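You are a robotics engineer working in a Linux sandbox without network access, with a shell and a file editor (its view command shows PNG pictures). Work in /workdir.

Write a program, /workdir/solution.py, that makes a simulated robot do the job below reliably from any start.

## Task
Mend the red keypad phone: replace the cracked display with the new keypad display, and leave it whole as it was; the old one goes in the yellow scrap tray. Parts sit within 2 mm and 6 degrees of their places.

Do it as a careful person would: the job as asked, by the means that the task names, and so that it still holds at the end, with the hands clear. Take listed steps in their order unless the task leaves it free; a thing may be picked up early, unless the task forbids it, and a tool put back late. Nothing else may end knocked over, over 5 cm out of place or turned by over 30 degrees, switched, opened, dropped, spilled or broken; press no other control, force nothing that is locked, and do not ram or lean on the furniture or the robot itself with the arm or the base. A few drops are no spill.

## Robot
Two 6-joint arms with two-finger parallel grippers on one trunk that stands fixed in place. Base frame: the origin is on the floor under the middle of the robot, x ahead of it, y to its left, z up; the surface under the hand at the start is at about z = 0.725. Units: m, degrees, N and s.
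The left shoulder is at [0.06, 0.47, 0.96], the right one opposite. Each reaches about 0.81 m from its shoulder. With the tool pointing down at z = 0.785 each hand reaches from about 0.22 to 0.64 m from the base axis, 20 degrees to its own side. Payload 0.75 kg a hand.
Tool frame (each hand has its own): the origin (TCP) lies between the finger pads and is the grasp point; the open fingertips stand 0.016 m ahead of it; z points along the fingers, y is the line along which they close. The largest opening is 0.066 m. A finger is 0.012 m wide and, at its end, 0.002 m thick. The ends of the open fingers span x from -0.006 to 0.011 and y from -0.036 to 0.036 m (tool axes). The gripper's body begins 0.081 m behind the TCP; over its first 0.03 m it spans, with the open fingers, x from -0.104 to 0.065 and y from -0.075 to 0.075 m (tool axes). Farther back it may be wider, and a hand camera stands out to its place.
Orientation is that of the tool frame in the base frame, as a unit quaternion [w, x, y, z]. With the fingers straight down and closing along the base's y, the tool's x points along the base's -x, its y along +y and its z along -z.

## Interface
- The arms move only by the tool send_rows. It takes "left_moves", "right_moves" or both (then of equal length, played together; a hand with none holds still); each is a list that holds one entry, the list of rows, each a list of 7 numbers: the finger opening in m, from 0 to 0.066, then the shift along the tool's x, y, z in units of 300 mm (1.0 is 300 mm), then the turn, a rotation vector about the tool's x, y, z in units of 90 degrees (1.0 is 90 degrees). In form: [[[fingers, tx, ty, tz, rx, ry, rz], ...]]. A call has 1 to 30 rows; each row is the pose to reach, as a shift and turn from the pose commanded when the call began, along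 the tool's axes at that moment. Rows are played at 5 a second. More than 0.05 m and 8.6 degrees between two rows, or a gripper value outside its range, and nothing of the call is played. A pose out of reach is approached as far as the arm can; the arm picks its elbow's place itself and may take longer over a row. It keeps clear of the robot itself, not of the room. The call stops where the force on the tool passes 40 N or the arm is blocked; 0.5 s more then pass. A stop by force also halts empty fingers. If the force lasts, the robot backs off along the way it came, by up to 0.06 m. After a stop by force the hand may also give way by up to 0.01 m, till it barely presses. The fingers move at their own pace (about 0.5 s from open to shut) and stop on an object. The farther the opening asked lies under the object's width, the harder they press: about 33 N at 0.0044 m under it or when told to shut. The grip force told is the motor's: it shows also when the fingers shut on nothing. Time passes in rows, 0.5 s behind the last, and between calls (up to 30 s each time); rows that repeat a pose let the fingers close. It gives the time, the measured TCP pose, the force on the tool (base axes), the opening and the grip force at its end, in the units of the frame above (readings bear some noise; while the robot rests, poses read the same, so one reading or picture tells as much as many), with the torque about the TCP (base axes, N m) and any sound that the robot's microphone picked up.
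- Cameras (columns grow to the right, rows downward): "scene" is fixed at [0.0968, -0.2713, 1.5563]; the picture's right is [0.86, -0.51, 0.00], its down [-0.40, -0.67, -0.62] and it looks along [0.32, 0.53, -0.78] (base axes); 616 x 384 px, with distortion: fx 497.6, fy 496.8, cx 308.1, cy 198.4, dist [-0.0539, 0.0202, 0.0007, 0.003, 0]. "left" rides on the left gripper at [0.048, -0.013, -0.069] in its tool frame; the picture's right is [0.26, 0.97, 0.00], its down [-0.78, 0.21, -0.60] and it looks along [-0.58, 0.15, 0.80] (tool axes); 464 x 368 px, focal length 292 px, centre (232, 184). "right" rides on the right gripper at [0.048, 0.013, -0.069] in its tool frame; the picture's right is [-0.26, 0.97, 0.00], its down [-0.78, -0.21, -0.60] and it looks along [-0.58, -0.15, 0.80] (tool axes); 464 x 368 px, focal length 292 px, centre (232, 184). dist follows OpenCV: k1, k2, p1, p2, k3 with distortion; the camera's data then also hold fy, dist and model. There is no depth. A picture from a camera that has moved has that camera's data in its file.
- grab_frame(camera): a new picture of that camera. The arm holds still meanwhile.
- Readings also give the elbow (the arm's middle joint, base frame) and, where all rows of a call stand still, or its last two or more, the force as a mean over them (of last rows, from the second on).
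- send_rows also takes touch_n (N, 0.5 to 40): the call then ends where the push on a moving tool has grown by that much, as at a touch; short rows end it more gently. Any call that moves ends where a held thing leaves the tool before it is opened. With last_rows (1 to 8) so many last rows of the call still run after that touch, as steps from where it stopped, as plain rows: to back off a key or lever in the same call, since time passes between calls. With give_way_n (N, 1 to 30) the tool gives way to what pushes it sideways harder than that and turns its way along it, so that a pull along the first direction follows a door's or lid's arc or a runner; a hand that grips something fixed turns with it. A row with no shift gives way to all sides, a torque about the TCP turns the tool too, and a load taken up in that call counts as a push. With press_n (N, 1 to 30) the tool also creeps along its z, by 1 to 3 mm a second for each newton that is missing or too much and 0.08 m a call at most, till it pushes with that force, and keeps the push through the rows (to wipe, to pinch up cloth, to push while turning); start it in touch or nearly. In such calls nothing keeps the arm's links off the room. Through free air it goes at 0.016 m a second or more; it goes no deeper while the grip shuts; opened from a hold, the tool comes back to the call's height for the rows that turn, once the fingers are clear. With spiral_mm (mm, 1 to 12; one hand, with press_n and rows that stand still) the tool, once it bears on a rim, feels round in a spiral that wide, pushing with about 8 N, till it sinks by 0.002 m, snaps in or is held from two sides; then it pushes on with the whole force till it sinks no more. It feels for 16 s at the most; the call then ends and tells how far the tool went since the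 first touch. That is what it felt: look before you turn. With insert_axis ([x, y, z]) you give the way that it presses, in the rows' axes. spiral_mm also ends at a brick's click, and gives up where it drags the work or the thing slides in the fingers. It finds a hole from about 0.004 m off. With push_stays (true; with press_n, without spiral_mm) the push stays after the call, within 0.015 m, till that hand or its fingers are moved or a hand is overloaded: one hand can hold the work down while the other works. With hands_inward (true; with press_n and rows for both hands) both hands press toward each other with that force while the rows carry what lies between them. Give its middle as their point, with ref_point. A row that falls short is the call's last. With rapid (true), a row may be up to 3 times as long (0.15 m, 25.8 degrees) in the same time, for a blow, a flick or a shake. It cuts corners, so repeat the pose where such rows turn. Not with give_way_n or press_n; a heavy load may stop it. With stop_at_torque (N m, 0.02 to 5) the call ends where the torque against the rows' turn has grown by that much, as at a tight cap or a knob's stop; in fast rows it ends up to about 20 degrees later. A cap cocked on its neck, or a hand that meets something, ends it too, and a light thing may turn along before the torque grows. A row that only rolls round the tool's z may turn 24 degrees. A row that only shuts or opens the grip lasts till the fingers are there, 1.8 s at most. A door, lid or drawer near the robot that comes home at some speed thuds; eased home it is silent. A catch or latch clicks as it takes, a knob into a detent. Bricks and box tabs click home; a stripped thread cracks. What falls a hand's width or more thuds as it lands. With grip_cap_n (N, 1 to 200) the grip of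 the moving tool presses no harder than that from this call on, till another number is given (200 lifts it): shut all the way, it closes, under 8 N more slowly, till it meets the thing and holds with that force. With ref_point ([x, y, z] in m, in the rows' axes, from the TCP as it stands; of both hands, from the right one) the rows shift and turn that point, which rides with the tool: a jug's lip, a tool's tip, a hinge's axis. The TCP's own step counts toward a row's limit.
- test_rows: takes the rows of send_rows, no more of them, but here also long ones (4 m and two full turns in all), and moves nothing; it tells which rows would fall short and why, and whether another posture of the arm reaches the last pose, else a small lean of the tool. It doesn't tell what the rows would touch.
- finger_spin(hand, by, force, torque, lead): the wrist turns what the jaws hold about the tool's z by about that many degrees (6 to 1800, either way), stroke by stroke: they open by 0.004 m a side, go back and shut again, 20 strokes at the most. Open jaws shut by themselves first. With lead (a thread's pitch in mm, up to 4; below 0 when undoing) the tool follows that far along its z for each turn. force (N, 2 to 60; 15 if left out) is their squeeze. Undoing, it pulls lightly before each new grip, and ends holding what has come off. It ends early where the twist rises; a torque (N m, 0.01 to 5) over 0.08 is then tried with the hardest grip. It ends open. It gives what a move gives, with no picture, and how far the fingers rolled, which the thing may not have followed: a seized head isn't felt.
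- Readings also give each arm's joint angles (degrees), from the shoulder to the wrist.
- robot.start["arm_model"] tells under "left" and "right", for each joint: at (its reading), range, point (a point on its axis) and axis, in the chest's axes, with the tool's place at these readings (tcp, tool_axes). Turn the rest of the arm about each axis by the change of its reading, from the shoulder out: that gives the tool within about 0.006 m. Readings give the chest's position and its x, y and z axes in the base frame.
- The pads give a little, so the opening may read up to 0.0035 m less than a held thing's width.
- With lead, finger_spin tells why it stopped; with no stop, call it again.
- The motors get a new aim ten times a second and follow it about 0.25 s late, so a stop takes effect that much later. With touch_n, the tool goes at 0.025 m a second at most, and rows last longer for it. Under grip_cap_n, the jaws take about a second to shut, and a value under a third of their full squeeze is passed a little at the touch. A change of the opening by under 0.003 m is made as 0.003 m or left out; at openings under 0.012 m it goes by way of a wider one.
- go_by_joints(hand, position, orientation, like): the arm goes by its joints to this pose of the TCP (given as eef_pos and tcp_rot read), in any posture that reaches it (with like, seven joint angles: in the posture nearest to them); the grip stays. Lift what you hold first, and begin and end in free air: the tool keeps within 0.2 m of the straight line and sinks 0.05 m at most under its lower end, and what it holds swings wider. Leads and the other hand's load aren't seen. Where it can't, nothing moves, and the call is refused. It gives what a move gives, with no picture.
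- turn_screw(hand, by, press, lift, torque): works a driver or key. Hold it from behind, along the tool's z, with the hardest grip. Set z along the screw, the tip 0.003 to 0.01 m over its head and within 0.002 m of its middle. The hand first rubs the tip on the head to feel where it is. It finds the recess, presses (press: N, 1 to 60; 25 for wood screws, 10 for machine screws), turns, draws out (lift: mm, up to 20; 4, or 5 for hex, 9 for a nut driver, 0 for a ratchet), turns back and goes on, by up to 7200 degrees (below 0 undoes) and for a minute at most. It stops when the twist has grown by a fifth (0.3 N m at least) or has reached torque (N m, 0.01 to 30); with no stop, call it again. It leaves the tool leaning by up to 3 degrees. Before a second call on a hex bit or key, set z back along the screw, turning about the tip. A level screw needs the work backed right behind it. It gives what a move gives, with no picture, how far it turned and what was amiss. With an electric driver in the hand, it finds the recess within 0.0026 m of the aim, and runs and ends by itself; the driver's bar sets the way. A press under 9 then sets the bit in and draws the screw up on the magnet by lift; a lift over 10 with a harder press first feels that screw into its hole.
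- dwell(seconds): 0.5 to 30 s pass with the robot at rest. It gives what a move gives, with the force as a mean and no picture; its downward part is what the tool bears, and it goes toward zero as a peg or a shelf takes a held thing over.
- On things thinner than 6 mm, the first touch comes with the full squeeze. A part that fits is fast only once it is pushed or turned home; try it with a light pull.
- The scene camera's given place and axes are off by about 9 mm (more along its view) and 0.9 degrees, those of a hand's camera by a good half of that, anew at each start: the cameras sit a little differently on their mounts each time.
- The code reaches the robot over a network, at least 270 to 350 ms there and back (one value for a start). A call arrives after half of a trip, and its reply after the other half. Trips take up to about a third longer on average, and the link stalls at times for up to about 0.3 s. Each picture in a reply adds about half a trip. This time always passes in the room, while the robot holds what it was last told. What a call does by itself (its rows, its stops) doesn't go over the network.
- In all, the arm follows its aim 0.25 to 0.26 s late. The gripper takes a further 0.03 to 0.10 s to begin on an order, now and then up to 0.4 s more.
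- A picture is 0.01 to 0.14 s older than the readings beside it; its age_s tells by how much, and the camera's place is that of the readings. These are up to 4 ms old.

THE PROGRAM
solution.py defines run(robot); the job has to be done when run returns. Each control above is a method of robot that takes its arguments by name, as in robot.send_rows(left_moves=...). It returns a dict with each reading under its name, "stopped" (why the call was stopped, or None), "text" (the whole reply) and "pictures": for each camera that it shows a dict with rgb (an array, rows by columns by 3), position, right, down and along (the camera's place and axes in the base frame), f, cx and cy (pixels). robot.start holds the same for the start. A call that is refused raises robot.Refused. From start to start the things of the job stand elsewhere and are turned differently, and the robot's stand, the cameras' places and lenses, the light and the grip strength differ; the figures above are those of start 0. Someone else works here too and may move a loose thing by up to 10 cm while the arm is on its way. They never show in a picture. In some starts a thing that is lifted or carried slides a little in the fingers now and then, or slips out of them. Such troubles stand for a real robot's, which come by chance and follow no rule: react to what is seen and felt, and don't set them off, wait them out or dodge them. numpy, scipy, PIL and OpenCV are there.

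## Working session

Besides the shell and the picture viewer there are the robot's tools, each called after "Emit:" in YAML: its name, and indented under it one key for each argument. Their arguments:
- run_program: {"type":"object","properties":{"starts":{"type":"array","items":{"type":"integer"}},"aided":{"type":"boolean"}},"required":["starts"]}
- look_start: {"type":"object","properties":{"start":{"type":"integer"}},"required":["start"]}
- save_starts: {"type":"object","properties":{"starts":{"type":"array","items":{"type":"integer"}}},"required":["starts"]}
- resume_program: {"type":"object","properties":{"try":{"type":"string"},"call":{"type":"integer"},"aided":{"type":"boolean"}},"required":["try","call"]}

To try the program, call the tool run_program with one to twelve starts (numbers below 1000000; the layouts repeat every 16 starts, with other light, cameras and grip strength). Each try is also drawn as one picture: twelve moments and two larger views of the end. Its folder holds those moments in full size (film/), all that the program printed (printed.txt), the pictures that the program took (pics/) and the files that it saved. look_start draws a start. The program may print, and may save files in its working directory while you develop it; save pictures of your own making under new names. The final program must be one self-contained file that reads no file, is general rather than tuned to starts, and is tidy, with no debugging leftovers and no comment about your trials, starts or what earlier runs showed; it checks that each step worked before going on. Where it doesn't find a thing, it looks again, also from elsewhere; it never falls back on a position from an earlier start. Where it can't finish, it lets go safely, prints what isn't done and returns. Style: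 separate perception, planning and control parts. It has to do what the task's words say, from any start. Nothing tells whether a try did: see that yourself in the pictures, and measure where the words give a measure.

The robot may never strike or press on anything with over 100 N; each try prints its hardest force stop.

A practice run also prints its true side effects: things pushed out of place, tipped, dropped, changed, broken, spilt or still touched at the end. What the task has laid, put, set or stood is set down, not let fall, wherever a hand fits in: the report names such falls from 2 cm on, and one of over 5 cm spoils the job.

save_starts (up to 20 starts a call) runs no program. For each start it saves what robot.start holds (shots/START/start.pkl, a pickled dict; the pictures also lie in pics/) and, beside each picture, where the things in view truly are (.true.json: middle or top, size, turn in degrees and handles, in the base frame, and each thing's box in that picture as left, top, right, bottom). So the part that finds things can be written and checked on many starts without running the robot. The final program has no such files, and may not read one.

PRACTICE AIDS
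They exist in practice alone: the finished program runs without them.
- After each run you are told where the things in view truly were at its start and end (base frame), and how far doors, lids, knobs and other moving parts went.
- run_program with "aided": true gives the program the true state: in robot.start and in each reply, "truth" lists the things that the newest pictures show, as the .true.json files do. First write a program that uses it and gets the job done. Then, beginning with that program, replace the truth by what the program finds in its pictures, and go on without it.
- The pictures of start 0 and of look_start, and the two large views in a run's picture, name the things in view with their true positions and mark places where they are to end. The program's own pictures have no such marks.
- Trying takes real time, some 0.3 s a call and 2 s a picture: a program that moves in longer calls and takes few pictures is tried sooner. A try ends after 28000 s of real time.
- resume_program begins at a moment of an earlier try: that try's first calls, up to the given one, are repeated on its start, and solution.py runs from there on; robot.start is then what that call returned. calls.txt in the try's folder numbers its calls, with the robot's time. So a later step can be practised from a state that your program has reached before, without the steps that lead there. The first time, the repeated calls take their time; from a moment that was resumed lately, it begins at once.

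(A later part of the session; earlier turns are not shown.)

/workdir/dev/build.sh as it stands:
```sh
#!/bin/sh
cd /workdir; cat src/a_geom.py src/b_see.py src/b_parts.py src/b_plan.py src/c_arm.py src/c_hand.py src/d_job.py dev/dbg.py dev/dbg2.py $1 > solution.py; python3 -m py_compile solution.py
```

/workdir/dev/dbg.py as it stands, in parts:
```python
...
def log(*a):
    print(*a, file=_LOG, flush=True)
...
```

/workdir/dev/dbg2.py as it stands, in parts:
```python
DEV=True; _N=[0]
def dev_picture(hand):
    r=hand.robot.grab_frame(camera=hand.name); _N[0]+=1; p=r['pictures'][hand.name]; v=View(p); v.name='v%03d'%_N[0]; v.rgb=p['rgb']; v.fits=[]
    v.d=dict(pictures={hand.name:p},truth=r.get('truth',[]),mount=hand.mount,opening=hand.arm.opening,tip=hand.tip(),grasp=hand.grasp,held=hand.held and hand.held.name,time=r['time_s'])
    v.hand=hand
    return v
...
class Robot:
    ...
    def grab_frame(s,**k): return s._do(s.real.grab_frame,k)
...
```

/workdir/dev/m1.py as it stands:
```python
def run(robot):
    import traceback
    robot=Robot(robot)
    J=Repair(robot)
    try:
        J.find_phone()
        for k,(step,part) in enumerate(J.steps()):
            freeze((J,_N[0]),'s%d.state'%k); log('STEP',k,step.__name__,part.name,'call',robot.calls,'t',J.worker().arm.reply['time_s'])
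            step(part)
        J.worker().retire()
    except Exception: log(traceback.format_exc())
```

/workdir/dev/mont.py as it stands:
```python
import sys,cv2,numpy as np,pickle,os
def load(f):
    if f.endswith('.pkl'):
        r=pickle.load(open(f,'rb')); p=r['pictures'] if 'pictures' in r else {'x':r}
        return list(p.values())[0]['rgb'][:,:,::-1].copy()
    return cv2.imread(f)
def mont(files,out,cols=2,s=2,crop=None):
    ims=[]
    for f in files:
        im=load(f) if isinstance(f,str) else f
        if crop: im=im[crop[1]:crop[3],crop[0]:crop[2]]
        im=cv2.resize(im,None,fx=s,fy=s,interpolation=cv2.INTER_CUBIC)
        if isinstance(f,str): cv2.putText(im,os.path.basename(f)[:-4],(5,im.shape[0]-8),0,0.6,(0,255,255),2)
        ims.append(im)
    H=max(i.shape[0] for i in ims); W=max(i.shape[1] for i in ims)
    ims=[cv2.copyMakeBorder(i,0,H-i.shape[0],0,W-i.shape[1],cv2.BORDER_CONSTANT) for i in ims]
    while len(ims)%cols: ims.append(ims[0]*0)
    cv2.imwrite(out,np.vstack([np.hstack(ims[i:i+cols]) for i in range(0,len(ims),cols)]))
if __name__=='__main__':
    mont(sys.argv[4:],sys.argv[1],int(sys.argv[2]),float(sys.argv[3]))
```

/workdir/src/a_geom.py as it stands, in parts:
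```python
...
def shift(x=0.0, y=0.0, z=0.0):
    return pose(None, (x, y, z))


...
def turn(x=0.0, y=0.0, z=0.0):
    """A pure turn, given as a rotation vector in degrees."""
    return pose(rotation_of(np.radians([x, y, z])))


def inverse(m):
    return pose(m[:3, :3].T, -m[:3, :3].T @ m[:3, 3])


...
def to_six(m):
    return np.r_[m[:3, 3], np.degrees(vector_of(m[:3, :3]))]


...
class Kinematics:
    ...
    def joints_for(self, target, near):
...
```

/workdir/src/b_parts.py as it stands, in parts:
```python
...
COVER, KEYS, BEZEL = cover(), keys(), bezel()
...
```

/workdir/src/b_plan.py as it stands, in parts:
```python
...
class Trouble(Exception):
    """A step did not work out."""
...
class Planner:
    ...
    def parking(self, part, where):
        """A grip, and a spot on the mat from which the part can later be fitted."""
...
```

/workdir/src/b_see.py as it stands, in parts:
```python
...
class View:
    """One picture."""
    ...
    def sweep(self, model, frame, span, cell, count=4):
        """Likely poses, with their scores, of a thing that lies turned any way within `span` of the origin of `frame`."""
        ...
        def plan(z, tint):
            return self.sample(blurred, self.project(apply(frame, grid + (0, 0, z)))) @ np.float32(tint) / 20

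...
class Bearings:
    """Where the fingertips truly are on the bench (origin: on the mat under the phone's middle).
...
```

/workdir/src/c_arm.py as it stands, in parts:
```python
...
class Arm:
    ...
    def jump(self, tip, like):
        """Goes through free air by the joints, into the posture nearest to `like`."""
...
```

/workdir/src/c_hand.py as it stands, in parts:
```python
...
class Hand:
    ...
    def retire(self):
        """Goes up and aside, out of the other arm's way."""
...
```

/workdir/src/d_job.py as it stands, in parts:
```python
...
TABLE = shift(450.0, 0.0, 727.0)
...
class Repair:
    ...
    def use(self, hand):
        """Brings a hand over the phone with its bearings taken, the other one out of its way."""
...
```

```bash
cd /workdir; cat src/c_arm.py src/d_job.py
```

```text
# ----------------------------------------------------------------- control

class Arm:
    """Moves one arm in the frame of its own readings, making up for the friction of its joints.

    A joint follows its command only once that is a certain way (the slack) off a middle
    value (the sag); both are learnt from the readings as the arm moves.
    """

    STIFFNESS = np.array([1.0, 4.1, 3.0, 0.6, 1.6, 0.5])  # N m for each degree

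    def __init__(self, robot, name):
        self.robot, self.name = robot, name
        self.kin = Kinematics(robot.start, name)
        self.slack = np.array([0.38, 0.6, 0.5, 0.2, 0.2, 0.4])
        self.sag = np.zeros(6)
        self.fingers = 66.0
        self.take_reading(robot.start)
        self.command = self.tip
        self.rest()

    def rest(self):
        self.aim, self.sense = self.joints, np.zeros(6)

    def take_reading(self, reply):
        w, x, y, z = reply[self.name + "_tcp_rot"]
        tool = pose(Rotation.from_quat([x, y, z, w]).as_matrix(), np.array(reply[self.name + "_eef_pos"]) * 1000)
        self.tip = tool @ TIP
        self.joints = self.kin.joints_for(self.tip, np.array(reply[self.name + "_joint angles"])[self.kin.moving])
        self.opening = reply[self.name + "_opening"] * 1000
        self.text = reply["text"]
        self.force = np.array(reply[self.name + "_ft_force"]); self.reply = reply  #DEV
        if extra(reply) and reply["time_s"] > 0: log('      TEXT', extra(reply))  #DEV

    def play(self, tips, **options):
        """Plays one row for each commanded pose of the fingertips."""
        back = TIP @ inverse(self.command)
        sixes = [to_six(back @ tip @ inverse(TIP)) for tip in tips]
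        rows = [[self.fingers / 1000, *(six[:3] / 300).tolist(), *(six[3:] / 90).tolist()] for six in sixes]
        try:
            reply = self.robot.send_rows(**{self.name + "_moves": [rows]}, **options)
        except self.robot.Refused as refusal:
            raise Trouble(f"a move was refused ({refusal})") from refusal
        self.take_reading(reply)
        self.command = tips[-1]
        if reply["stopped"] or "out of reach" in self.text:
            self.command = self.kin.forward(self.joints - self.sag)
            self.rest()
            raise Trouble(f"a move ended early ({reply['stopped'] or 'out of reach'})")

    def set_fingers(self, opening, **options):
        self.fingers = min(float(opening), 66.0)
        self.play([self.command] * 3, **options)

    def jump(self, tip, like):
        """Goes through free air by the joints, into the posture nearest to `like`."""
        tool = tip @ inverse(TIP)
        x, y, z, w = Rotation.from_matrix(tool[:3, :3]).as_quat().tolist()
        try:
            reply = self.robot.go_by_joints(hand=self.name, position=(tool[:3, 3] / 1000).tolist(),
                                            orientation=[w, x, y, z], like=np.insert(like, 2, 0.0).tolist())
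        except self.robot.Refused as refusal:
            raise Trouble(f"a move was refused ({refusal})") from refusal
        self.take_reading(reply)
        self.command = tip
        self.sag = np.array([0.0, 0.6, 0.3, 0.0, 0.1, 0.0])
        self.rest()

    def move(self, goal, pace, learn):
        """Goes straight to the joint angles `goal` and ends with every joint in the middle of its slack."""
        last = self.joints
        sense = np.sign(goal - last) * (np.abs(goal - last) > 0.03)
        start = self.kin.forward(last)
        way = to_six(inverse(start) @ self.kin.forward(goal))
        count = int(np.clip(np.ceil(max(np.linalg.norm(way[:3]) / pace, np.linalg.norm(way[3:]) / 4.5)), 1, 28))
        tips = []
        for k in range(1, count + 1):
            joints = self.kin.joints_for(start @ to_pose(way * k / count), last)
            if count > 1:
                sense = np.clip((joints - last) / 0.05, -1, 1)
            tips.append(self.kin.forward(joints - self.sag + sense * self.slack))
            last = joints
        self.play(tips + tips[-1:] + [self.kin.forward(goal - self.sag)])
        self.rest()
        if learn:
            miss = np.clip(self.joints - goal, -0.6, 0.6) * (np.abs(sense) > 0.99)
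            self.sag += 0.45 * miss
            self.slack = np.clip(self.slack - 0.2 * miss * sense, 0.05, 1.3)

    def trace(self, path, forces):
        """Goes through a path of joint angles while it pushes with the given forces (N, base axes)."""
        tips = []
        for joints, force in zip(path, forces):
            self.sense = np.clip(self.sense + (joints - self.aim) / 0.04, -1, 1)
            self.aim = joints
            torque = np.degrees(self.kin.solve_chain(joints)[1][:3].T @ force) / 1000
            tips.append(self.kin.forward(joints - self.sag + self.sense * self.slack + torque / self.STIFFNESS))
        self.play(tips)


# --------------------------------------------------------------------- job

TABLE = shift(450.0, 0.0, 727.0)
LOOKOUTS = [(0, -130, 0), (0, 130, 0), (0, 0, 0), (-60, -200, 0), (60, -90, 0), (-60, 90, 0), (60, 200, 0)]


def shows_cracks(view, where):
    """Whether the screen of the display at `where` (camera frame) is broken up by cracks."""
    spots = np.stack(np.meshgrid(np.arange(-15, 16.0), np.arange(-11, 12.0), [4.9]), -1)[:, :, 0]
    shade = view.sample(view.image, view.project(apply(where, spots))).mean(2)
    return (shade - cv2.GaussianBlur(shade, (0, 0), 5)).std() > 0.06 * shade.mean()


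class Repair:
    """The steps of the job, and what is known of where the loose things are."""

    def __init__(self, robot):
        self.robot = robot
        self.hands = [Hand(robot, "left"), Hand(robot, "right")]
        self.places = {part: part.seat for part in (COVER, KEYS, BEZEL, OLD_DISPLAY)}
        self.unsure = {NEW_DISPLAY, TRAY}
        self.plan = Planner(self.hands, self.places)

    def worker(self):
        return next((hand for hand in self.hands if hand.at_work), None)

    def find_phone(self):
        for hand in self.hands:
            hand.retire()
        view = View(self.robot.grab_frame(camera="scene")["pictures"]["scene"])
        found, score = view.sweep(phone_edges, inverse(view.camera) @ TABLE, 320, 4.0)[0]
        if score < 0.65:
            raise Trouble("the phone is not to be seen")
        found = view.camera @ found
        for hand in self.hands:
            hand.bearings = Bearings(hand.arm.kin, found if found[0, 0] > 0 else found @ turn(z=180))
        self.use(self.plan.parking(COVER, COVER.seat)[0].hand)

    def use(self, hand):
        """Brings a hand over the phone with its bearings taken, the other one out of its way."""
        other = self.worker()
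        if other is hand:
            return
        log('USE', hand.name)  #DEV
        if other:
            other.retire()
            if not hand.bearings.sightings:
                hand.bearings = Bearings(hand.arm.kin, other.bearings.bench)
        hand.come_to_work(self.plan.viewpoint(hand, (0, 0, 0), 110))
        if not hand.calibrated:
            hand.calibrate()
        hand.find_bench(phone_edges if in_phone(self.places[COVER]) else bench_edges)

    def planned(self, plan, *arguments):
        """Makes a plan and brings in the hand that it names; plans again once that hand knows its bearings."""
        for _ in range(3):
            result = plan(*arguments)
            if result is None:
                return None
            hand = (result[0] if isinstance(result, tuple) else result).hand
            if hand.at_work:
                return result
            self.use(hand)
        return None

    def spot_in(self, hand, view, thing, point):
        """The pose of a thing that a picture shows round `point`, or None."""
        bench = inverse(hand.camera())
        frames = [(shift(point[0], point[1], 0 if thing is TRAY else 3), 150)]
        if thing is not TRAY and abs(point[1]) < 60:
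            frames += [(shift(z=28), 60), (shift(z=12), 80)]
        matches = [view.fit(thing.edges, start, (5, 5, 1.5 if thing is TRAY else 6, 2, 2, 5), (6, 4, 3, 3))
                   for frame, span in frames for start, score in view.sweep(thing.edges, bench @ frame, span, 2.0) if score > 0.35]
        matches = [m for m in matches if m.good() and m.whole > 0.5]
        log('   spot', thing.name, [(to_six(hand.camera() @ m.pose).round(), '%.2f %.2f' % (m.share, m.whole)) for m in matches])  #DEV
        if thing in (OLD_DISPLAY, NEW_DISPLAY):
            matches = [m for m in matches if shows_cracks(view, m.pose) == (thing is OLD_DISPLAY)]
        return hand.camera() @ max(matches, key=lambda m: m.whole).pose if matches else None

    def locate(self, thing):
        """Where a thing is; if that is in doubt, it is looked for, from one place after another."""
        if thing not in self.unsure:
            return self.places[thing]
        points = ([self.places[thing][:3, 3]] if thing in self.places else []) + LOOKOUTS
        for hand, point in itertools.product(sorted(self.hands, key=lambda h: not h.at_work), points):
            tip = self.plan.viewpoint(hand, point, 130)
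            if tip is None:
                continue
            self.use(hand)
            hand.arm.fingers = 66.0
            hand.travel(tip)
            view = hand.picture()
            where = self.spot_in(hand, view, thing, point)
            dev_save(view)  #DEV
            if where is not None:
                self.unsure.discard(thing)
                self.places[thing] = where
                return where
        raise Trouble(f"the {thing.name} is not to be found")

    def park(self, part):
        """Sets a part down on a free spot of the mat."""
        plan = self.planned(self.plan.parking, part, self.locate(part))
        if plan is None:
            raise Trouble(f"no hand can lay the {part.name} aside")
        grip, spot = plan
        log('PARK', part.name, grip.hand.name, grip.lean, spot[:2, 3])  #DEV
        grip.hand.take(part, self.places[part], grip)
        self.places[part] = grip.hand.set_down(spot)
        self.places[part] = grip.hand.see(part, self.places[part])

    def pick_up(self, part, plan):
        """Takes a part in the grip that `plan` gives; where there is none, by way of the mat."""
        grip = self.planned(plan, part, self.locate(part))
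        if grip is None:
            self.park(part)
            grip = self.planned(plan, part, self.places[part])
        if grip is None:
            raise Trouble(f"no hand can take the {part.name} where it has to go")
        log('PICK', part.name, grip.hand.name, grip.lean)  #DEV
        grip.hand.take(part, self.places[part], grip)
        return grip.hand

    def take_off(self, part):
        if in_phone(self.locate(part)):
            self.park(part)

    def scrap(self, part):
        self.locate(NEW_DISPLAY)
        if not in_tray(self.locate(part), self.locate(TRAY)):
            hand = self.pick_up(part, self.plan.scrapping)
            place = self.plan.place_in_tray(part, hand)
            self.places[part] = hand.set_down(place)
            self.places[part] = hand.see(part, self.places[part], 8)

    def fit(self, part):
        where = self.locate(part)
        if not in_phone(where) or standing_off(part, where) > 0.6 * part.depth:
            hand = self.pick_up(part, self.plan.fitting)
            for _ in range(4):
                if hand.insert():
                    break
            self.places[part] = hand.let_go()
        hand = self.worker()
        self.places[part] = where = hand.see(part, self.places[part])
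        log('      ends', ends(part, where))  #DEV
        if part.rails:
            hand.press(part)
            self.places[part] = where = hand.see(part, self.places[part])
            log('      ends', ends(part, where))  #DEV

    def steps(self):
        return ([(self.take_off, part) for part in (COVER, KEYS, BEZEL)] + [(self.scrap, OLD_DISPLAY)]
                + [(self.fit, part) for part in (NEW_DISPLAY, BEZEL, KEYS, COVER)])
```

```bash
cd /workdir; cat src/c_hand.py
```

```text
TRAVEL_HEIGHT = 50.0
SQUEEZE = 25.0
RESTING = (4, 4, 3, 1.5, 1.5, 4)
IN_FINGERS = (3, 1.5, 3, 3, 6, 1.5)


class Hand:
    """An arm with its camera: looks at things and handles them, in the bench's frame."""

    def __init__(self, robot, name):
        self.robot, self.name = robot, name
        self.arm = Arm(robot, name)
        self.mount = inverse(View(robot.start["pictures"][name]).camera) @ self.arm.tip
        self.bearings = None
        self.at_work = self.calibrated = False
        self.held = self.grasp = None

    # Looking

    def tip(self):
        return self.bearings.tip(self.arm.joints)

    def camera(self):
        return self.tip() @ inverse(self.mount)

    def picture(self, bare=False):
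        view = View(self.robot.grab_frame(camera=self.name)["pictures"][self.name]) if not DEV else dev_picture(self)  #DEV
        #FINAL view = View(self.robot.grab_frame(camera=self.name)["pictures"][self.name])
        if not bare:
            view.hide_fingers(self.mount, self.arm.opening)
        return view

    def calibrate(self):
        """Finds how the camera sits on the hand."""
        view = self.picture(bare=True)
        match = find_mount(view, self.mount, self.arm.opening)
        log('   mount', to_six(inverse(self.mount) @ match.pose), '%.2f %d' % (match.share, match.seen), view.spread); dev_save(view)  #DEV
        if match.share < 0.7:
            raise Trouble(f"the {self.name} camera does not make out the fingers")
        self.mount, self.calibrated = match.pose, True

    def find_bench(self, model):
        """Takes bearings on the vice, which may be some centimetres from where it is expected."""
        view = self.picture()
        expected = inverse(self.camera())
        starts = [m for m, _ in view.sweep(model, expected, 70, 2.0) if (inverse(expected) @ m)[0, 0] > 0]
        matches = [view.fit(model, m, (20, 20, 20, 5, 5, 5), (16, 10, 6, 4, 3, 3)) for m in [expected] + starts]
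        match = max(matches, key=lambda m: m.seen * m.share)
        log('   bench', to_six(inverse(expected) @ match.pose), '%.2f %d' % (match.share, match.seen)); dev_save(view)  #DEV
        if match.share < 0.7 or match.seen < 120:
            raise Trouble("the vice is not where it was expected")
        self.bearings.add(self.arm.joints, inverse(match.pose) @ self.mount)

    def measure(self, thing, guess, sigma, spans):
        """The pose of a thing near `guess`, or None. Over the phone the same picture corrects the bearings."""
        view = self.picture()
        bench = inverse(self.camera())
        start = view.scan(thing.edges, bench @ guess, spans, 1.0)
        match = view.fit(thing.edges, bench @ guess, sigma, (6, 4, 3, 3), start=start)
        note = '%.2f %d' % (match.share, match.seen)  #DEV
        if abs(self.tip()[1, 3]) < 40 and match.good():
            hidden = view.shadow_of(apply(match.pose, thing.corners * (1.1, 1, 1)))
            vice = view.fit(bench_edges, bench, (2, 2, 2, 0.5, 0.5, 0.5), (8, 5, 3, 3), hidden)
            note += ' / %.2f %d dpred %s' % (vice.share, vice.seen, (inverse(vice.pose) @ self.mount)[:3, 3] - self.tip()[:3, 3])  #DEV
            if vice.good():
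                self.bearings.add(self.arm.joints, inverse(vice.pose) @ self.mount)
        dev_save(view); found = self.camera() @ match.pose  #DEV
        log('   ', view.name, thing.name[:7], 'off' if in_phone(found) else 'at', to_six(inverse(thing.seat) @ found if in_phone(found) else found), note)  #DEV
        return self.camera() @ match.pose if match.good() else None

    def see(self, thing, guess, span=4):
        where = self.measure(thing, guess, RESTING, (span, span, 0))
        if where is None:
            raise Trouble(f"the {thing.name} is not where it was expected")
        return where

    def see_held(self):
        """Measures anew how the held part sits in the fingers, and returns its pose."""
        self.check_hold()
        where = self.measure(self.held, self.tip() @ self.grasp, IN_FINGERS, (7, 1, 4))
        if where is None:
            raise Trouble(f"the {self.held.name} is not seen in the fingers")
        self.grasp = inverse(self.tip()) @ where
        log('        grasp', to_six(inverse(self.grasp) @ turn(x=180)), 'op %.1f' % self.arm.opening, 'F', self.arm.force)  #DEV
        return where

    def holds(self):
        return self.held is not None and -4.5 < self.arm.opening - self.held.size[1] < 1.5

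    def check_hold(self):
        if not self.holds():
            raise Trouble(f"the fingers do not hold the {self.held.name}")

    # Moving

    def move(self, tip, pace=20.0, learn=True):
        self.arm.move(self.bearings.joints_for(tip, self.arm.joints), pace, learn)

    def trace(self, steps):
        """Goes through steps of a fingertip pose and a force to push with."""
        path = [self.bearings.joints_for(tip, self.arm.joints) for tip, _ in steps]
        self.arm.trace(path, [self.bearings.bench[:3, :3] @ force for _, force in steps])

    def rise(self, height=TRAVEL_HEIGHT):
        if self.tip()[2, 3] < height - 4:
            self.move(shift(z=height - self.tip()[2, 3]) @ self.tip(), pace=10.0)

    def travel(self, tip):
        """Goes, clear of all on the mat, to a pose or to over it."""
        self.rise()
        self.move(shift(z=max(0.0, TRAVEL_HEIGHT - tip[2, 3])) @ tip)

    def settle(self, tip, tolerance, tries=4):
        """Moves till the fingertips are within `tolerance` (mm and degrees, bench axes) of a pose."""
        for _ in range(tries):
            self.move(tip, pace=8.0)
            log('        settle', self.miss(tip))  #DEV
            if (np.abs(self.miss(tip)) < tolerance).all():
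                break

    def miss(self, tip):
        now = self.tip()
        return np.r_[now[:3, 3] - tip[:3, 3], np.degrees(vector_of(now[:3, :3] @ tip[:3, :3].T))]

    def come_to_work(self, tip):
        joints = self.bearings.joints_for(shift(z=40) @ tip, WORKING_POSTURE)
        self.arm.jump(self.arm.kin.forward(joints), joints)
        self.at_work = True
        self.arm.fingers = 66.0
        self.move(tip)

    def retire(self):
        """Goes up and aside, out of the other arm's way."""
        kin = self.arm.kin
        if self.at_work:
            self.rise(110.0)
        aside = shift(340.0, 0.8 * kin.shoulder[1], kin.shoulder[2] + 20) @ turn(y=180)
        self.arm.jump(aside, kin.joints_for(aside, np.array([20.0, 0.0, 100.0, 0.0, 80.0, 20.0])))
        self.at_work = False

    # Handling

    def take(self, part, where, grip):
        """Grips a part that lies near `where`, and lifts it."""
        def target():
            return (level(where) if slant(where) < 2.5 else where) @ shift(z=0.4 * in_phone(where)) @ grip.tip

        self.arm.fingers = min(part.size[1] + 9, 66.0)
        self.travel(shift(z=20) @ target())
        where = self.see(part, where, 9)
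        if self.miss(target())[2] > 25:
            self.move(shift(z=16) @ target())
            where = self.see(part, where)
        self.settle(shift(z=part.size[2] + 1) @ target(), (1.8, 1.5, 2, 1, 1, 1))
        where = self.see(part, where)
        tolerance = np.array([1.8, 1.5, 0.4, 0.6, 1.2, 0.7])
        for _ in range(3):
            self.settle(target(), tolerance)
            where = self.see(part, where)
            if (np.abs(self.miss(target())) < 1.3 * tolerance).all():
                break
        self.held, self.grasp = part, inverse(self.tip()) @ where
        self.arm.set_fingers(0, grip_cap_n=SQUEEZE)
        self.check_hold()
        self.move(shift(z=12) @ self.tip(), pace=3.0, learn=False)
        self.see_held()

    def let_go(self):
        """Opens the fingers and lifts them off the part; returns where it should lie."""
        part, where = self.held, self.tip() @ self.grasp
        self.held = None
        self.arm.set_fingers(part.size[1] + 7)
        self.move(shift(z=16) @ self.tip(), pace=5.0, learn=False)
        return where

    def set_down(self, place):
        """Lowers the held part onto what is under `place` till it rests there, and lets go."""
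        self.travel(place @ inverse(self.grasp))
        self.see_held()
        tip = place @ inverse(self.grasp)
        self.settle(shift(z=9) @ tip, (2, 1.5, 2, 1, 1, 1), tries=2)
        self.move(shift(z=3) @ tip, pace=4.0, learn=False)
        for depth in (0.5, 2.5, 4.5, 6.5):
            self.move(shift(z=-depth) @ tip, pace=2.0, learn=False)
            log('        down', self.miss(tip), self.arm.force)  #DEV
            if self.miss(tip)[2] > 1.2 - depth:
                break
        self.check_hold()
        return self.let_go()

    def insert(self):
        """Works the held part into its place, far end first. Tells whether it went in."""
        part = self.held
        short, home = -1.6 * part.slide, 0.4 * part.slide

        def at(x, y=0.0, z=0.0, pitch=part.tilt, yaw=0.0):
            rise = part.size[0] / 2 * np.sin(np.radians(pitch))
            return part.seat @ shift(x, y, z + rise) @ turn(y=pitch, z=yaw) @ inverse(self.grasp)

        self.travel(at(short, z=part.depth + 8))
        self.see_held()
        self.move(at(short, z=part.depth + 8))
        self.see_held()
        self.settle(at(short, z=part.depth + 3), (1.0, 1.0, 1.2, 0.5, 0.7, 0.35))
        self.see_held()
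        down, along = np.array([0.0, 0.0, -1.0]), np.array([part.slide, 0.0, 0.0])
        heights = np.linspace(part.depth + 2, 0, 6)
        sweep = 1.8 * np.sin(np.arange(1, 13) * np.pi / 6)
        self.trace([(at(short, z=z), down * 2 * (z < 0.1)) for z in heights]
                   + [(at(short, y), down * 2.5) for y in sweep]
                   + [(at(x), down * 2.5 + along) for x in (short / 2, 0, home, home)])
        log('      ends', ends(part, self.see_held()))  #DEV
        pitches = np.r_[np.linspace(part.tilt, 0, 13)[1:], np.zeros(5)]
        self.trace([(at(home, 0.5 * np.sin(i * np.pi / 2), 0.0, pitch, 0.4 * np.sin(i * np.pi / 3)), down * 4 + along)
                    for i, pitch in enumerate(pitches)])
        where = self.see_held()
        log('      ends', ends(part, where))  #DEV
        return standing_off(part, where) < min(0.65 * part.depth, 1.5)

    def press(self, part):
        """Pushes a part home with a fingertip on each of its sides. Tells whether it clicked."""
        lean = np.degrees(np.arcsin(self.tip()[0, 2]))
        corner = FINGER_HALF * np.sin(np.radians(lean))
        touch = part.seat @ shift(np.sign(lean) * FINGER_HALF * min(1, abs(lean) / 4), 0, part.size[2] + abs(corner)) @ hand_pose(lean)
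        self.arm.set_fingers(2 * part.rails - FINGER_THICK)
        self.settle(shift(z=3) @ touch, (1.5, 0.7, 1, 0.7, 1.5, 1.5))
        self.see(part, part.seat)  #DEV
        clicked = False
        for force in (5, 10, 15, 20, 25):
            self.trace([(touch, (0, 0, -force * share)) for share in (0.8, 1, 1)])
            log('      press', force, self.arm.force, self.miss(touch))  #DEV
            if "click" in self.arm.text:
                clicked = True
                break
        self.move(shift(z=16) @ touch, pace=5.0, learn=False)
        return clicked


def standing_off(part, where):
    """How far the highest corner of a part stands above its place in the phone."""
    return apply(inverse(part.seat) @ where, part.corners[:4])[:, 2].max()


def ends(part, where):  #DEV
    return apply(inverse(part.seat) @ where, part.corners[:4])[:, 2]  #DEV
```

```bash
cd /workdir; sed -i "s/time=r\['time_s'\]/time=r.get('time_s')/" dev/dbg2.py; dev/build.sh dev/m1.py
```

```text
(no output)
```

Emit:
run_program:
  starts: [3]
  aided: true

```text
start 3: the program ran to its end; ended at 4 s after 3 calls; force stops 0; side effects: none; picture: runs/027_start3/film.png
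truly, at the start (base frame, m): new keypad display middle [0.367, 0.075, 0.738], turned -90.0 degrees; grey keypad middle [0.342, 0.17, 0.763], turned -90.0 degrees; keypad phone body middle [0.37, 0.17, 0.753], turned -90.0 degrees; steel display bezel middle [0.391, 0.17, 0.76], turned -90.0 degrees; red front cover middle [0.37, 0.17, 0.76], turned -90.0 degrees; cracked display middle [0.391, 0.17, 0.758], turned -90.0 degrees; scrap top [0.345, -0.014, 0.733], turned -102.0 degrees; yellow scrap tray middle [0.345, -0.014, 0.74], turned -102.0 degrees; phone vice middle [0.37, 0.17, 0.742], turned -90.0 degrees; green repair mat middle [0.37, 0.17, 0.73], turned -90.0 degrees; spare battery middle [0.55, 0.265, 0.727], turned -84.0 degrees; charger switch middle [0.525, -0.15, 0.747], turned to -12.0 degrees (shut -12.0, open 12.0); red screwdriver middle [0.57, 0.013, 0.732], turned -86.0 degrees; stand rest middle [0.653, 0.592, 0.764], turned to 0.0 degrees (shut -15.0, open 30.0); battery charger middle [0.57, -0.12, 0.737], turned -90.0 degrees; spare battery middle [0.562, 0.18, 0.727], turned -93.0 degrees
truly, at the end (base frame, m): new keypad display middle [0.367, 0.075, 0.738], turned -90.0 degrees; grey keypad middle [0.342, 0.17, 0.763], turned -90.0 degrees; keypad phone body middle [0.37, 0.17, 0.753], turned -90.0 degrees; red front cover middle [0.37, 0.17, 0.76], turned -90.0 degrees; cracked display middle [0.391, 0.17, 0.758], turned -90.0 degrees; heat knob middle [0.563, -0.457, 0.761], turned to 0.0 degrees (shut 0.0, open 120.0); phone vice middle [0.37, 0.17, 0.742], turned -90.0 degrees; green repair mat middle [0.37, 0.17, 0.73], turned -90.0 degrees; spare battery middle [0.55, 0.265, 0.727], turned -84.0 degrees; spare battery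 middle [0.562, 0.18, 0.727], turned -93.0 degrees; battery charger middle [0.57, -0.12, 0.737], turned -90.0 degrees; stand rest middle [0.653, 0.592, 0.764], turned to 0.0 degrees (shut -15.0, open 30.0); yellow scrap tray middle [0.345, -0.014, 0.74], turned -102.0 degrees; yellow cleaning sponge middle [0.665, 0.215, 0.733]
truly, parts that move: charger switch turns from -12 (shut) to 12 (open) degrees: -12 at the start, -12 to -12 on the way, -12 at the end; stand rest turns from -15 (shut) to 30 (open) degrees: 0 at the start, 0 to 0 on the way, 0 at the end; heat knob turns from 0 (shut) to 120 (open) degrees: 0 at the start, 0 to 0 on the way, 0 at the end
```

```bash
cd /workdir; d=$(ls -d runs/* | tail -1); echo $d; cat $d/log.txt | cut -c1-200
```

```text
runs/027_start3
Traceback (most recent call last):
  File "solution.py", line 1213, in run
    J.find_phone()
    ~~~~~~~~~~~~^^
  File "solution.py", line 1031, in find_phone
    raise Trouble("the phone is not to be seen")
<run_path>.Trouble: the phone is not to be seen
```

```bash
cd /workdir; ls runs/027_start3 runs/027_start3/pics runs/026_start3 runs/026_start3/pics; cat runs/027_start3/calls.txt | cut -c1-250; cat runs/026_start3/calls.txt | cut -c1-250; cat runs/026_start3/log.txt
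```

```text
runs/026_start3:
calls.txt
film
film.png
log.txt
pics
printed.txt
solution.py

runs/026_start3/pics:
000_left.json
000_left.png
000_right.json
000_right.png
000_scene.json
000_scene.png
003_scene.json
003_scene.png
006_left.json
006_left.png

runs/027_start3:
calls.txt
film
film.png
log.txt
pics
printed.txt
solution.py

runs/027_start3/pics:
000_left.json
000_left.png
000_right.json
000_right.png
000_scene.json
000_scene.png
003_scene.json
003_scene.png
1 1.3 s go_by_joints
2 3.7 s go_by_joints
3 4.0 s grab_frame
1 1.3 s go_by_joints
2 3.7 s go_by_joints
3 4.0 s grab_frame
4 7.3 s go_by_joints
5 8.9 s send_rows
6 9.2 s grab_frame
   plan cost 11.8 left spare [199, 286, 199, 193] clear [46, 46, 46, 49]
USE left
   plan cost 6.0 left spare [211] clear [64]
Traceback (most recent call last):
  File "solution.py", line 1213, in run
    J.find_phone()
    ~~~~~~~~~~~~^^
  File "solution.py", line 1035, in find_phone
    self.use(self.plan.parking(COVER, COVER.seat)[0].hand)
    ~~~~~~~~^^^^^^^^^^^^^^^^^^^^^^^^^^^^^^^^^^^^^^^^^^^^^^
  File "solution.py", line 1049, in use
    hand.calibrate()
    ~~~~~~~~~~~~~~^^
  File "solution.py", line 786, in calibrate
    view = self.picture(bare=True)
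  File "solution.py", line 778, in picture
    view = View(self.robot.grab_frame(camera=self.name)["pictures"][self.name]) if not DEV else dev_picture(self)  #DEV
                                                                                                ~~~~~~~~~~~^^^^^^
  File "solution.py", line 1188, in dev_picture
    v.d=dict(pictures={hand.name:p},truth=r.get('truth',[]),mount=hand.mount,opening=hand.arm.opening,tip=hand.tip(),grasp=hand.grasp,held=hand.held and hand.held.name,time=r['time_s'])
                                                                                                                                                                             ~^^^^^^^^^^
KeyError: 'time_s'
```

```bash
cd /workdir; python3 dev/mont.py tmp/a.png 2 1 runs/026_start3/pics/003_scene.png runs/027_start3/pics/003_scene.png; diff runs/026_start3/solution.py runs/027_start3/solution.py; cat runs/026_start3/pics/003_scene.json | head -50; cat runs/027_start3/pics/003_scene.json | head -50
```

```text
1188c1188
<     v.d=dict(pictures={hand.name:p},truth=r.get('truth',[]),mount=hand.mount,opening=hand.arm.opening,tip=hand.tip(),grasp=hand.grasp,held=hand.held and hand.held.name,time=r['time_s'])
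---
>     v.d=dict(pictures={hand.name:p},truth=r.get('truth',[]),mount=hand.mount,opening=hand.arm.opening,tip=hand.tip(),grasp=hand.grasp,held=hand.held and hand.held.name,time=r.get('time_s'))
{"position": [0.2435, 0.7839, 1.4612], "right": [-0.9561, -0.2931, 0.0], "down": [-0.2011, 0.656, -0.7274], "along": [0.2132, -0.6955, -0.6862], "f": 497.6, "cx": 308.1, "cy": 198.4, "fy": 496.8, "dist": [-0.0539, 0.0202, 0.0007, 0.003, 0], "model": "radial", "age_s": 0.072}{"position": [0.2435, 0.7839, 1.4612], "right": [-0.9561, -0.2931, 0.0], "down": [-0.2011, 0.656, -0.7274], "along": [0.2132, -0.6955, -0.6862], "f": 497.6, "cx": 308.1, "cy": 198.4, "fy": 496.8, "dist": [-0.0539, 0.0202, 0.0007, 0.003, 0], "model": "radial", "age_s": 0.072}
```

View /workdir/tmp/a.png

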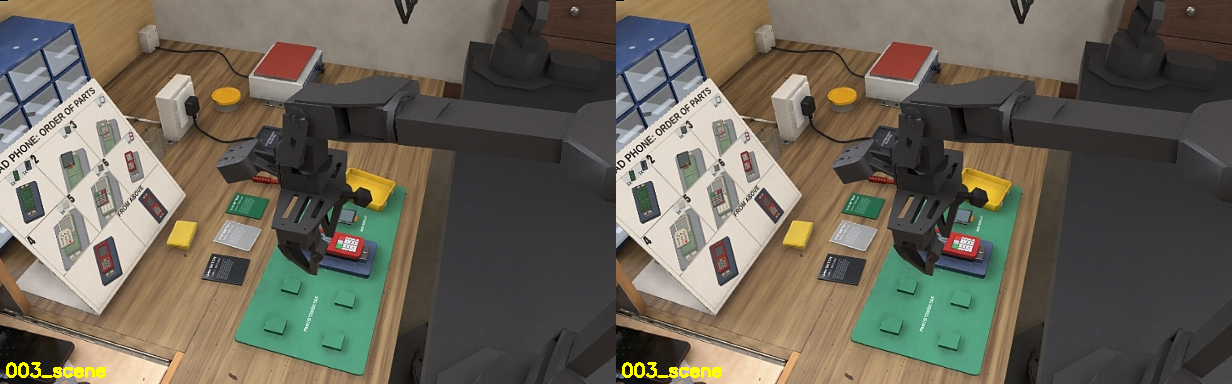

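```bash
cd /workdir; python3 - <<'E'
import re
p='src/d_job.py'; s=open(p).read()
old=s[s.index("    def find_phone(self):"):s.index("    def use(self, hand):")]
new='''    def overviews(self):
        """Pictures of the table: the first at hand, then others with the arms in one place after another."""
        yield View(self.robot.start["pictures"]["scene"])
        for ahead, aside in ((340, 0.8), (300, 1.3), (420, 1.2), (330, 0.45)):
            for hand in self.hands:
                hand.retire(ahead, aside)
            for camera in ("scene", "left", "right"):
                yield View(self.robot.grab_frame(camera=camera)["pictures"][camera])

    def find_phone(self):
        for view in self.overviews():
            found, score = view.sweep(phone_edges, inverse(view.camera) @ TABLE, 320, 4.0)[0]
            log('   scene %.2f' % score, to_six(view.camera @ found))  #DEV
            if score > 0.65:
                break
        else:
            raise Trouble("the phone is not to be seen")
        found = view.camera @ found
        for hand in self.hands:
            hand.bearings = Bearings(hand.arm.kin, found if found[0, 0] > 0 else found @ turn(z=180))
        self.use(self.plan.parking(COVER, COVER.seat)[0].hand)

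'''
s=s.replace(old,new)
s=s.replace('''        if other:
            other.retire()
            if not hand.bearings.sightings:
                hand.bearings = Bearings(hand.arm.kin, other.bearings.bench)
''','''        next(h for h in self.hands if h is not hand).retire()
        if other and not hand.bearings.sightings:
            hand.bearings = Bearings(hand.arm.kin, other.bearings.bench)
''')
open(p,'w').write(s)
p='src/c_hand.py'; s=open(p).read()
s=s.replace('''    def retire(self):''','''    def retire(self, ahead=340.0, aside=0.8):''')
s=s.replace('''        aside = shift(340.0, 0.8 * kin.shoulder[1], kin.shoulder[2] + 20) @ turn(y=180)
        self.arm.jump(aside, kin.joints_for(aside, np.array([20.0, 0.0, 100.0, 0.0, 80.0, 20.0])))
''','''        tip = shift(ahead, aside * kin.shoulder[1], kin.shoulder[2] + 20) @ turn(y=180)
        self.arm.jump(tip, kin.joints_for(tip, np.array([20.0, 0.0, 100.0, 0.0, 80.0, 20.0])))
''')
open(p,'w').write(s)
E
dev/build.sh dev/m1.py
```

```text
(no output)
```

Emit:
run_program:
  starts: [3]
  aided: true

```text
start 3: the program ran to its end; ended at 142 s after 94 calls; force stops 0; side effects: none; picture: runs/028_start3/film.png
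truly, at the start (base frame, m): new keypad display middle [0.367, 0.075, 0.738], turned -90.0 degrees; grey keypad middle [0.342, 0.17, 0.763], turned -90.0 degrees; keypad phone body middle [0.37, 0.17, 0.753], turned -90.0 degrees; steel display bezel middle [0.391, 0.17, 0.76], turned -90.0 degrees; red front cover middle [0.37, 0.17, 0.76], turned -90.0 degrees; cracked display middle [0.391, 0.17, 0.758], turned -90.0 degrees; scrap top [0.345, -0.014, 0.733], turned -102.0 degrees; yellow scrap tray middle [0.345, -0.014, 0.74], turned -102.0 degrees; phone vice middle [0.37, 0.17, 0.742], turned -90.0 degrees; green repair mat middle [0.37, 0.17, 0.73], turned -90.0 degrees; spare battery middle [0.55, 0.265, 0.727], turned -84.0 degrees; charger switch middle [0.525, -0.15, 0.747], turned to -12.0 degrees (shut -12.0, open 12.0); red screwdriver middle [0.57, 0.013, 0.732], turned -86.0 degrees; stand rest middle [0.653, 0.592, 0.764], turned to 0.0 degrees (shut -15.0, open 30.0); battery charger middle [0.57, -0.12, 0.737], turned -90.0 degrees; spare battery middle [0.562, 0.18, 0.727], turned -93.0 degrees
truly, at the end (base frame, m): new keypad display middle [0.368, 0.075, 0.738], turned -90.0 degrees; white key board middle [0.373, 0.243, 0.732], turned -90.0 degrees; grey keypad middle [0.372, 0.243, 0.736], turned -90.0 degrees; keypad phone body middle [0.37, 0.17, 0.753], turned -90.0 degrees; steel display bezel middle [0.366, 0.372, 0.731], turned -90.0 degrees; red front cover middle [0.369, 0.312, 0.733], turned -90.0 degrees; cracked display middle [0.343, -0.016, 0.735], turned -90.0 degrees; scrap top [0.345, -0.014, 0.733], turned -102.0 degrees; yellow scrap tray middle [0.345, -0.014, 0.74], turned -102.0 degrees; phone vice middle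 [0.37, 0.17, 0.742], turned -90.0 degrees; green repair mat middle [0.37, 0.17, 0.73], turned -90.0 degrees; red screwdriver middle [0.57, 0.013, 0.732], turned -86.0 degrees; charger switch middle [0.525, -0.15, 0.747], turned to -12.0 degrees (shut -12.0, open 12.0); battery charger middle [0.57, -0.12, 0.737], turned -90.0 degrees; spare battery middle [0.574, 0.095, 0.727], turned -88.0 degrees; spare battery middle [0.562, 0.18, 0.727], turned -93.0 degrees
truly, parts that move: charger switch turns from -12 (shut) to 12 (open) degrees: -12 at the start, -12 to -12 on the way, -12 at the end; stand rest turns from -15 (shut) to 30 (open) degrees: 0 at the start, 0 to 0 on the way, 0 at the end
```

```bash
cd /workdir; d=$(ls -d runs/* | tail -1); echo $d; cat $d/log.txt | cut -c1-200
```

```text
runs/028_start3
   scene 1.00 [386. 176. 727.   0.   0.   0.]
   plan cost 11.8 left spare [193, 279, 193, 188] clear [54, 54, 54, 57]
USE left
   plan cost 6.0 left spare [206] clear [64]
   mount [ 3.38 -0.88 -3.28  0.18  0.15  0.35] 0.96 107 [0.13 0.08 0.23 0.28 0.27 0.18]
   bench [-18.21 -22.69   5.03  -2.82  -1.21   1.77] 1.00 596
STEP 0 take_off cover call 5 t 7.0
   plan cost 5.8 left spare [204, 299, 204, 199] clear [30, 26, 30, 33]
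PARK cover left 9 [  0. 143.]
    v003 cover off [ 0.12 -0.1   0.19  0.08  0.1   0.01] 0.96 231 / 1.00 102 dpred [ 0.16 -1.12  0.44]
        settle [-0.25 -0.37  0.39  0.07 -0.06 -0.07]
    v004 cover off [ 0.29 -0.14  0.21  0.22  0.16 -0.01] 0.94 227 / 1.00 90 dpred [ 0.35 -0.01 -0.14]
        settle [-0.3  -0.72  1.34 -0.06  0.09  0.19]
        settle [ 0.34 -0.96 -0.06 -0.02 -0.02 -0.27]
    v005 cover off [ 0.34 -0.16  0.17  0.23  0.16 -0.01] 0.95 226 / 1.00 84 dpred [ 0.12  0.01 -0.09]
      TEXT ['heard: pop']
    v006 cover off [ 0.2  -1.13  8.03  0.03  0.39  0.17] 0.91 201 / 1.00 46 dpred [-0.14  0.17  0.11]
        grasp [ 0.38  0.08  3.05 -0.1  -9.21 -0.17] op 47.4 F [ 1.6 -2.5 -1. ]
    v007 cover at [ -1.33 144.59  46.62  -0.27   0.27   0.22] 0.90 199
        grasp [ 0.32  0.07  3.08 -0.   -9.26 -0.17] op 47.4 F [-2.1  0.3 -0.6]
        settle [ 2.16 -1.7   1.78 -0.21 -0.47  0.03]
        settle [-0.56  0.26 -0.33  0.36  0.1   0.3 ]
        down [ 0.48 -0.95  0.3  -0.31 -0.13  0.01] [-0.4 -0.3  0.8]
        down [ 1.26 -1.61 -0.29 -0.29 -0.26  0.02] [-3.5  0.6  3.5]
    v008 cover at [  1.16 141.77  -0.03   0.03   0.07   0.15] 0.93 226
STEP 1 take_off keypad with the key board call 26 t 38.0
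   plan cost 6.2 left spare [210, 241, 210, 203] clear [12, 37, 12, 18]
PARK keypad with the key board left 3 [ 0. 73.]
    v009 keypad  off [ 0.07 -0.05  0.02 -0.18 -0.23  0.07] 0.95 173 / 1.00 150 dpred [-0.55 -0.46  0.1 ]
        settle [-0.52 -1.2   0.25  0.04 -0.04 -0.07]
    v010 keypad  off [ 0.17 -0.04  0.01 -0.33 -0.24  0.09] 0.92 169 / 1.00 121 dpred [ 0.41  0.21 -0.23]
        settle [ 0.04 -0.71 -0.77 -0.06 -0.03  0.  ]
        settle [-0.55  0.22 -1.46  0.06 -0.03 -0.11]
        settle [ 0.1   0.25 -0.64  0.17  0.09  0.12]
        settle [-1.    0.17 -0.55  0.04  0.33 -0.12]
    v011 keypad  off [ 0.09  0.01  0.   -0.05 -0.17  0.01] 0.86 158 / 1.00 102 dpred [-0.17  0.11  0.2 ]
    v012 keypad  off [-0.71  0.11 11.49 -0.27  0.1   0.15] 0.82 118 / 1.00 68 dpred [-0.25  0.22 -0.13]
        grasp [-1.05  0.13  2.17  0.29 -2.79 -0.  ] op 37.4 F [-0.7 -0.4 -0.9]
    v013 keypad  at [ 0.52 72.73 49.17 -0.57 -0.44  0.29] 0.96 138
        grasp [-1.07  0.15  2.19  0.36 -2.69 -0.04] op 37.4 F [ 0.8 -1.3  0.1]
        settle [-0.72  0.68  0.17  0.15  0.12 -0.03]
        down [ 0.62  0.46 -0.04  0.16 -0.   -0.25] [ 0.6  0.8 -0.7]
        down [ 0.89 -0.39 -0.17 -0.07 -0.24 -0.26] [-1.1  1.3  0.9]
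    v014 keypad  at [ 1.05 72.85 -0.22 -0.14 -0.02 -0.2 ] 0.96 175
STEP 2 take_off bezel call 49 t 71.7
   plan cost 8.2 left spare [188, 325, 188, 180] clear [54, 27, 54, 59]
PARK bezel left 9 [  0. 203.]
    v015 bezel off [ 0.24 -0.08  0.12  0.18  0.18 -0.01] 0.99 244 / 1.00 215 dpred [ 0.29 -0.13  0.11]
        settle [ 0.62  0.14 -1.12 -0.01  0.11  0.13]
    v016 bezel off [ 0.37 -0.07  0.16  0.2   0.01 -0.01] 0.98 241 / 0.99 206 dpred [0.21 0.48 0.29]
        settle [ 1.84 -0.4   1.22 -0.15 -0.33  0.26]
        settle [-0.18 -0.4   0.32 -0.02  0.02 -0.08]
    v017 bezel off [ 0.37 -0.08  0.19  0.35 -0.06 -0.02] 0.96 235 / 0.98 192 dpred [ 0.31 -0.23 -0.24]
      TEXT ['heard: pop']
    v018 bezel off [ 0.87  0.71 10.67  0.62  0.06  0.23] 0.92 198 / 0.99 152 dpred [-0.28  0.21  0.14]
        grasp [ 0.51  0.09  1.61 -0.18 -8.82 -0.14] op 40.6 F [ 1.1  0.  -1.4]
    v019 bezel at [  2.07 201.49  52.02  -0.84  -1.     0.07] 0.88 189
        grasp [ 0.51  0.08  1.49  0.37 -8.48 -0.15] op 40.6 F [ 0.9 -0.2 -0.2]
        settle [ 0.53 -0.27  1.28 -0.09 -0.06  0.15]
        down [ 0.82  0.75 -0.18 -0.01 -0.23  0.17] [-0.4 -0.5  1.1]
        down [ 1.54  0.79 -0.43  0.4  -0.25 -0.14] [-2.4  0.4  6.7]
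    v020 bezel at [  0.77 203.52  -0.32   0.43   0.04  -0.12] 1.00 246
STEP 3 scrap cracked display call 70 t 103.5
   plan cost 0.0 left spare [102] clear [88]
   spot new display [(array([ -1., -94.,   9.,  -0.,   0.,  -0.]), '0.95 0.95'), (array([ -0., -94.,   9.,   0.,   1., 180.]), '0.71 0.71')]
   plan cost 0.0 left spare [102] clear [88]
   spot scrap tray [(array([ -27., -184.,   -0.,    1.,   -2.,  168.]), '0.95 0.84'), (array([ -27., -184.,   -0.,    1.,    1.,  -12.]), '0.95 0.84'), (array([ -29., -195.,    0.,    1.,   -0.,  168.
   plan cost 4.2 left spare [173, 49] clear [62, 16]
PICK cracked display left 3
    v023 cracked off [ 0.38 -0.08  0.2  -0.25 -0.08  0.01] 0.97 182 / 0.98 229 dpred [-0.23 -0.04 -0.04]
        settle [-0.24 -0.02 -1.85  0.04  0.06 -0.05]
    v024 cracked off [ 0.48 -0.1   0.08 -0.25  0.02  0.03] 0.98 183 / 0.97 198 dpred [ 0.26  0.28 -0.15]
        settle [-0.77  0.6   0.23  0.13  0.02 -0.05]
    v025 cracked off [ 0.34 -0.06  0.06 -0.32 -0.05  0.02] 0.97 181 / 0.97 153 dpred [-0.14 -0.21  0.09]
    v026 cracked off [ 1.23 -0.81  8.91 -0.16 -0.16  0.14] 0.98 145 / 0.99 150 dpred [-0.43  0.09 -0.07]
        grasp [-0.79  0.09  2.6   0.25 -2.73  0.02] op 34.9 F [ 1.7 -1.1 -1.4]
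   plan cost 2.3 left spare [47] clear [15]
    v027 cracked at [ -28.67 -182.54   46.06    1.89    0.69   -0.01] 0.67 101
        grasp [-0.76  0.11  2.75 -0.01 -2.87  0.09] op 34.9 F [-2.1  4.8  0. ]
        settle [-1.13 -1.18 -3.43 -0.02  0.09 -0.09]
        settle [-0.88  0.21 -3.18  0.32  0.21 -0.08]
        down [ 0.87 -2.07  1.53 -0.36 -0.27  0.02] [ 1.8 -5.4  2.8]
    v028 cracked at [ -25.61 -186.76    5.67    0.42   -0.01    0.16] 0.55 103
Traceback (most recent call last):
  File "solution.py", line 1225, in run
    step(part)
    ~~~~^^^^^^
  File "solution.py", line 1141, in scrap
    self.places[part] = hand.see(part, self.places[part], 8)
                        ~~~~~~~~^^^^^^^^^^^^^^^^^^^^^^^^^^^^
  File "solution.py", line 825, in see
    raise Trouble(f"the {thing.name} is not where it was expected")
<run_path>.Trouble: the cracked display is not where it was expected
```

```bash
cd /workdir; d=runs/028_start3; python3 dev/mont.py tmp/a.png 2 0.8 $d/v021.jpg $d/v022.jpg $d/v027.jpg $d/v028.jpg
```

```text
(no output)
```

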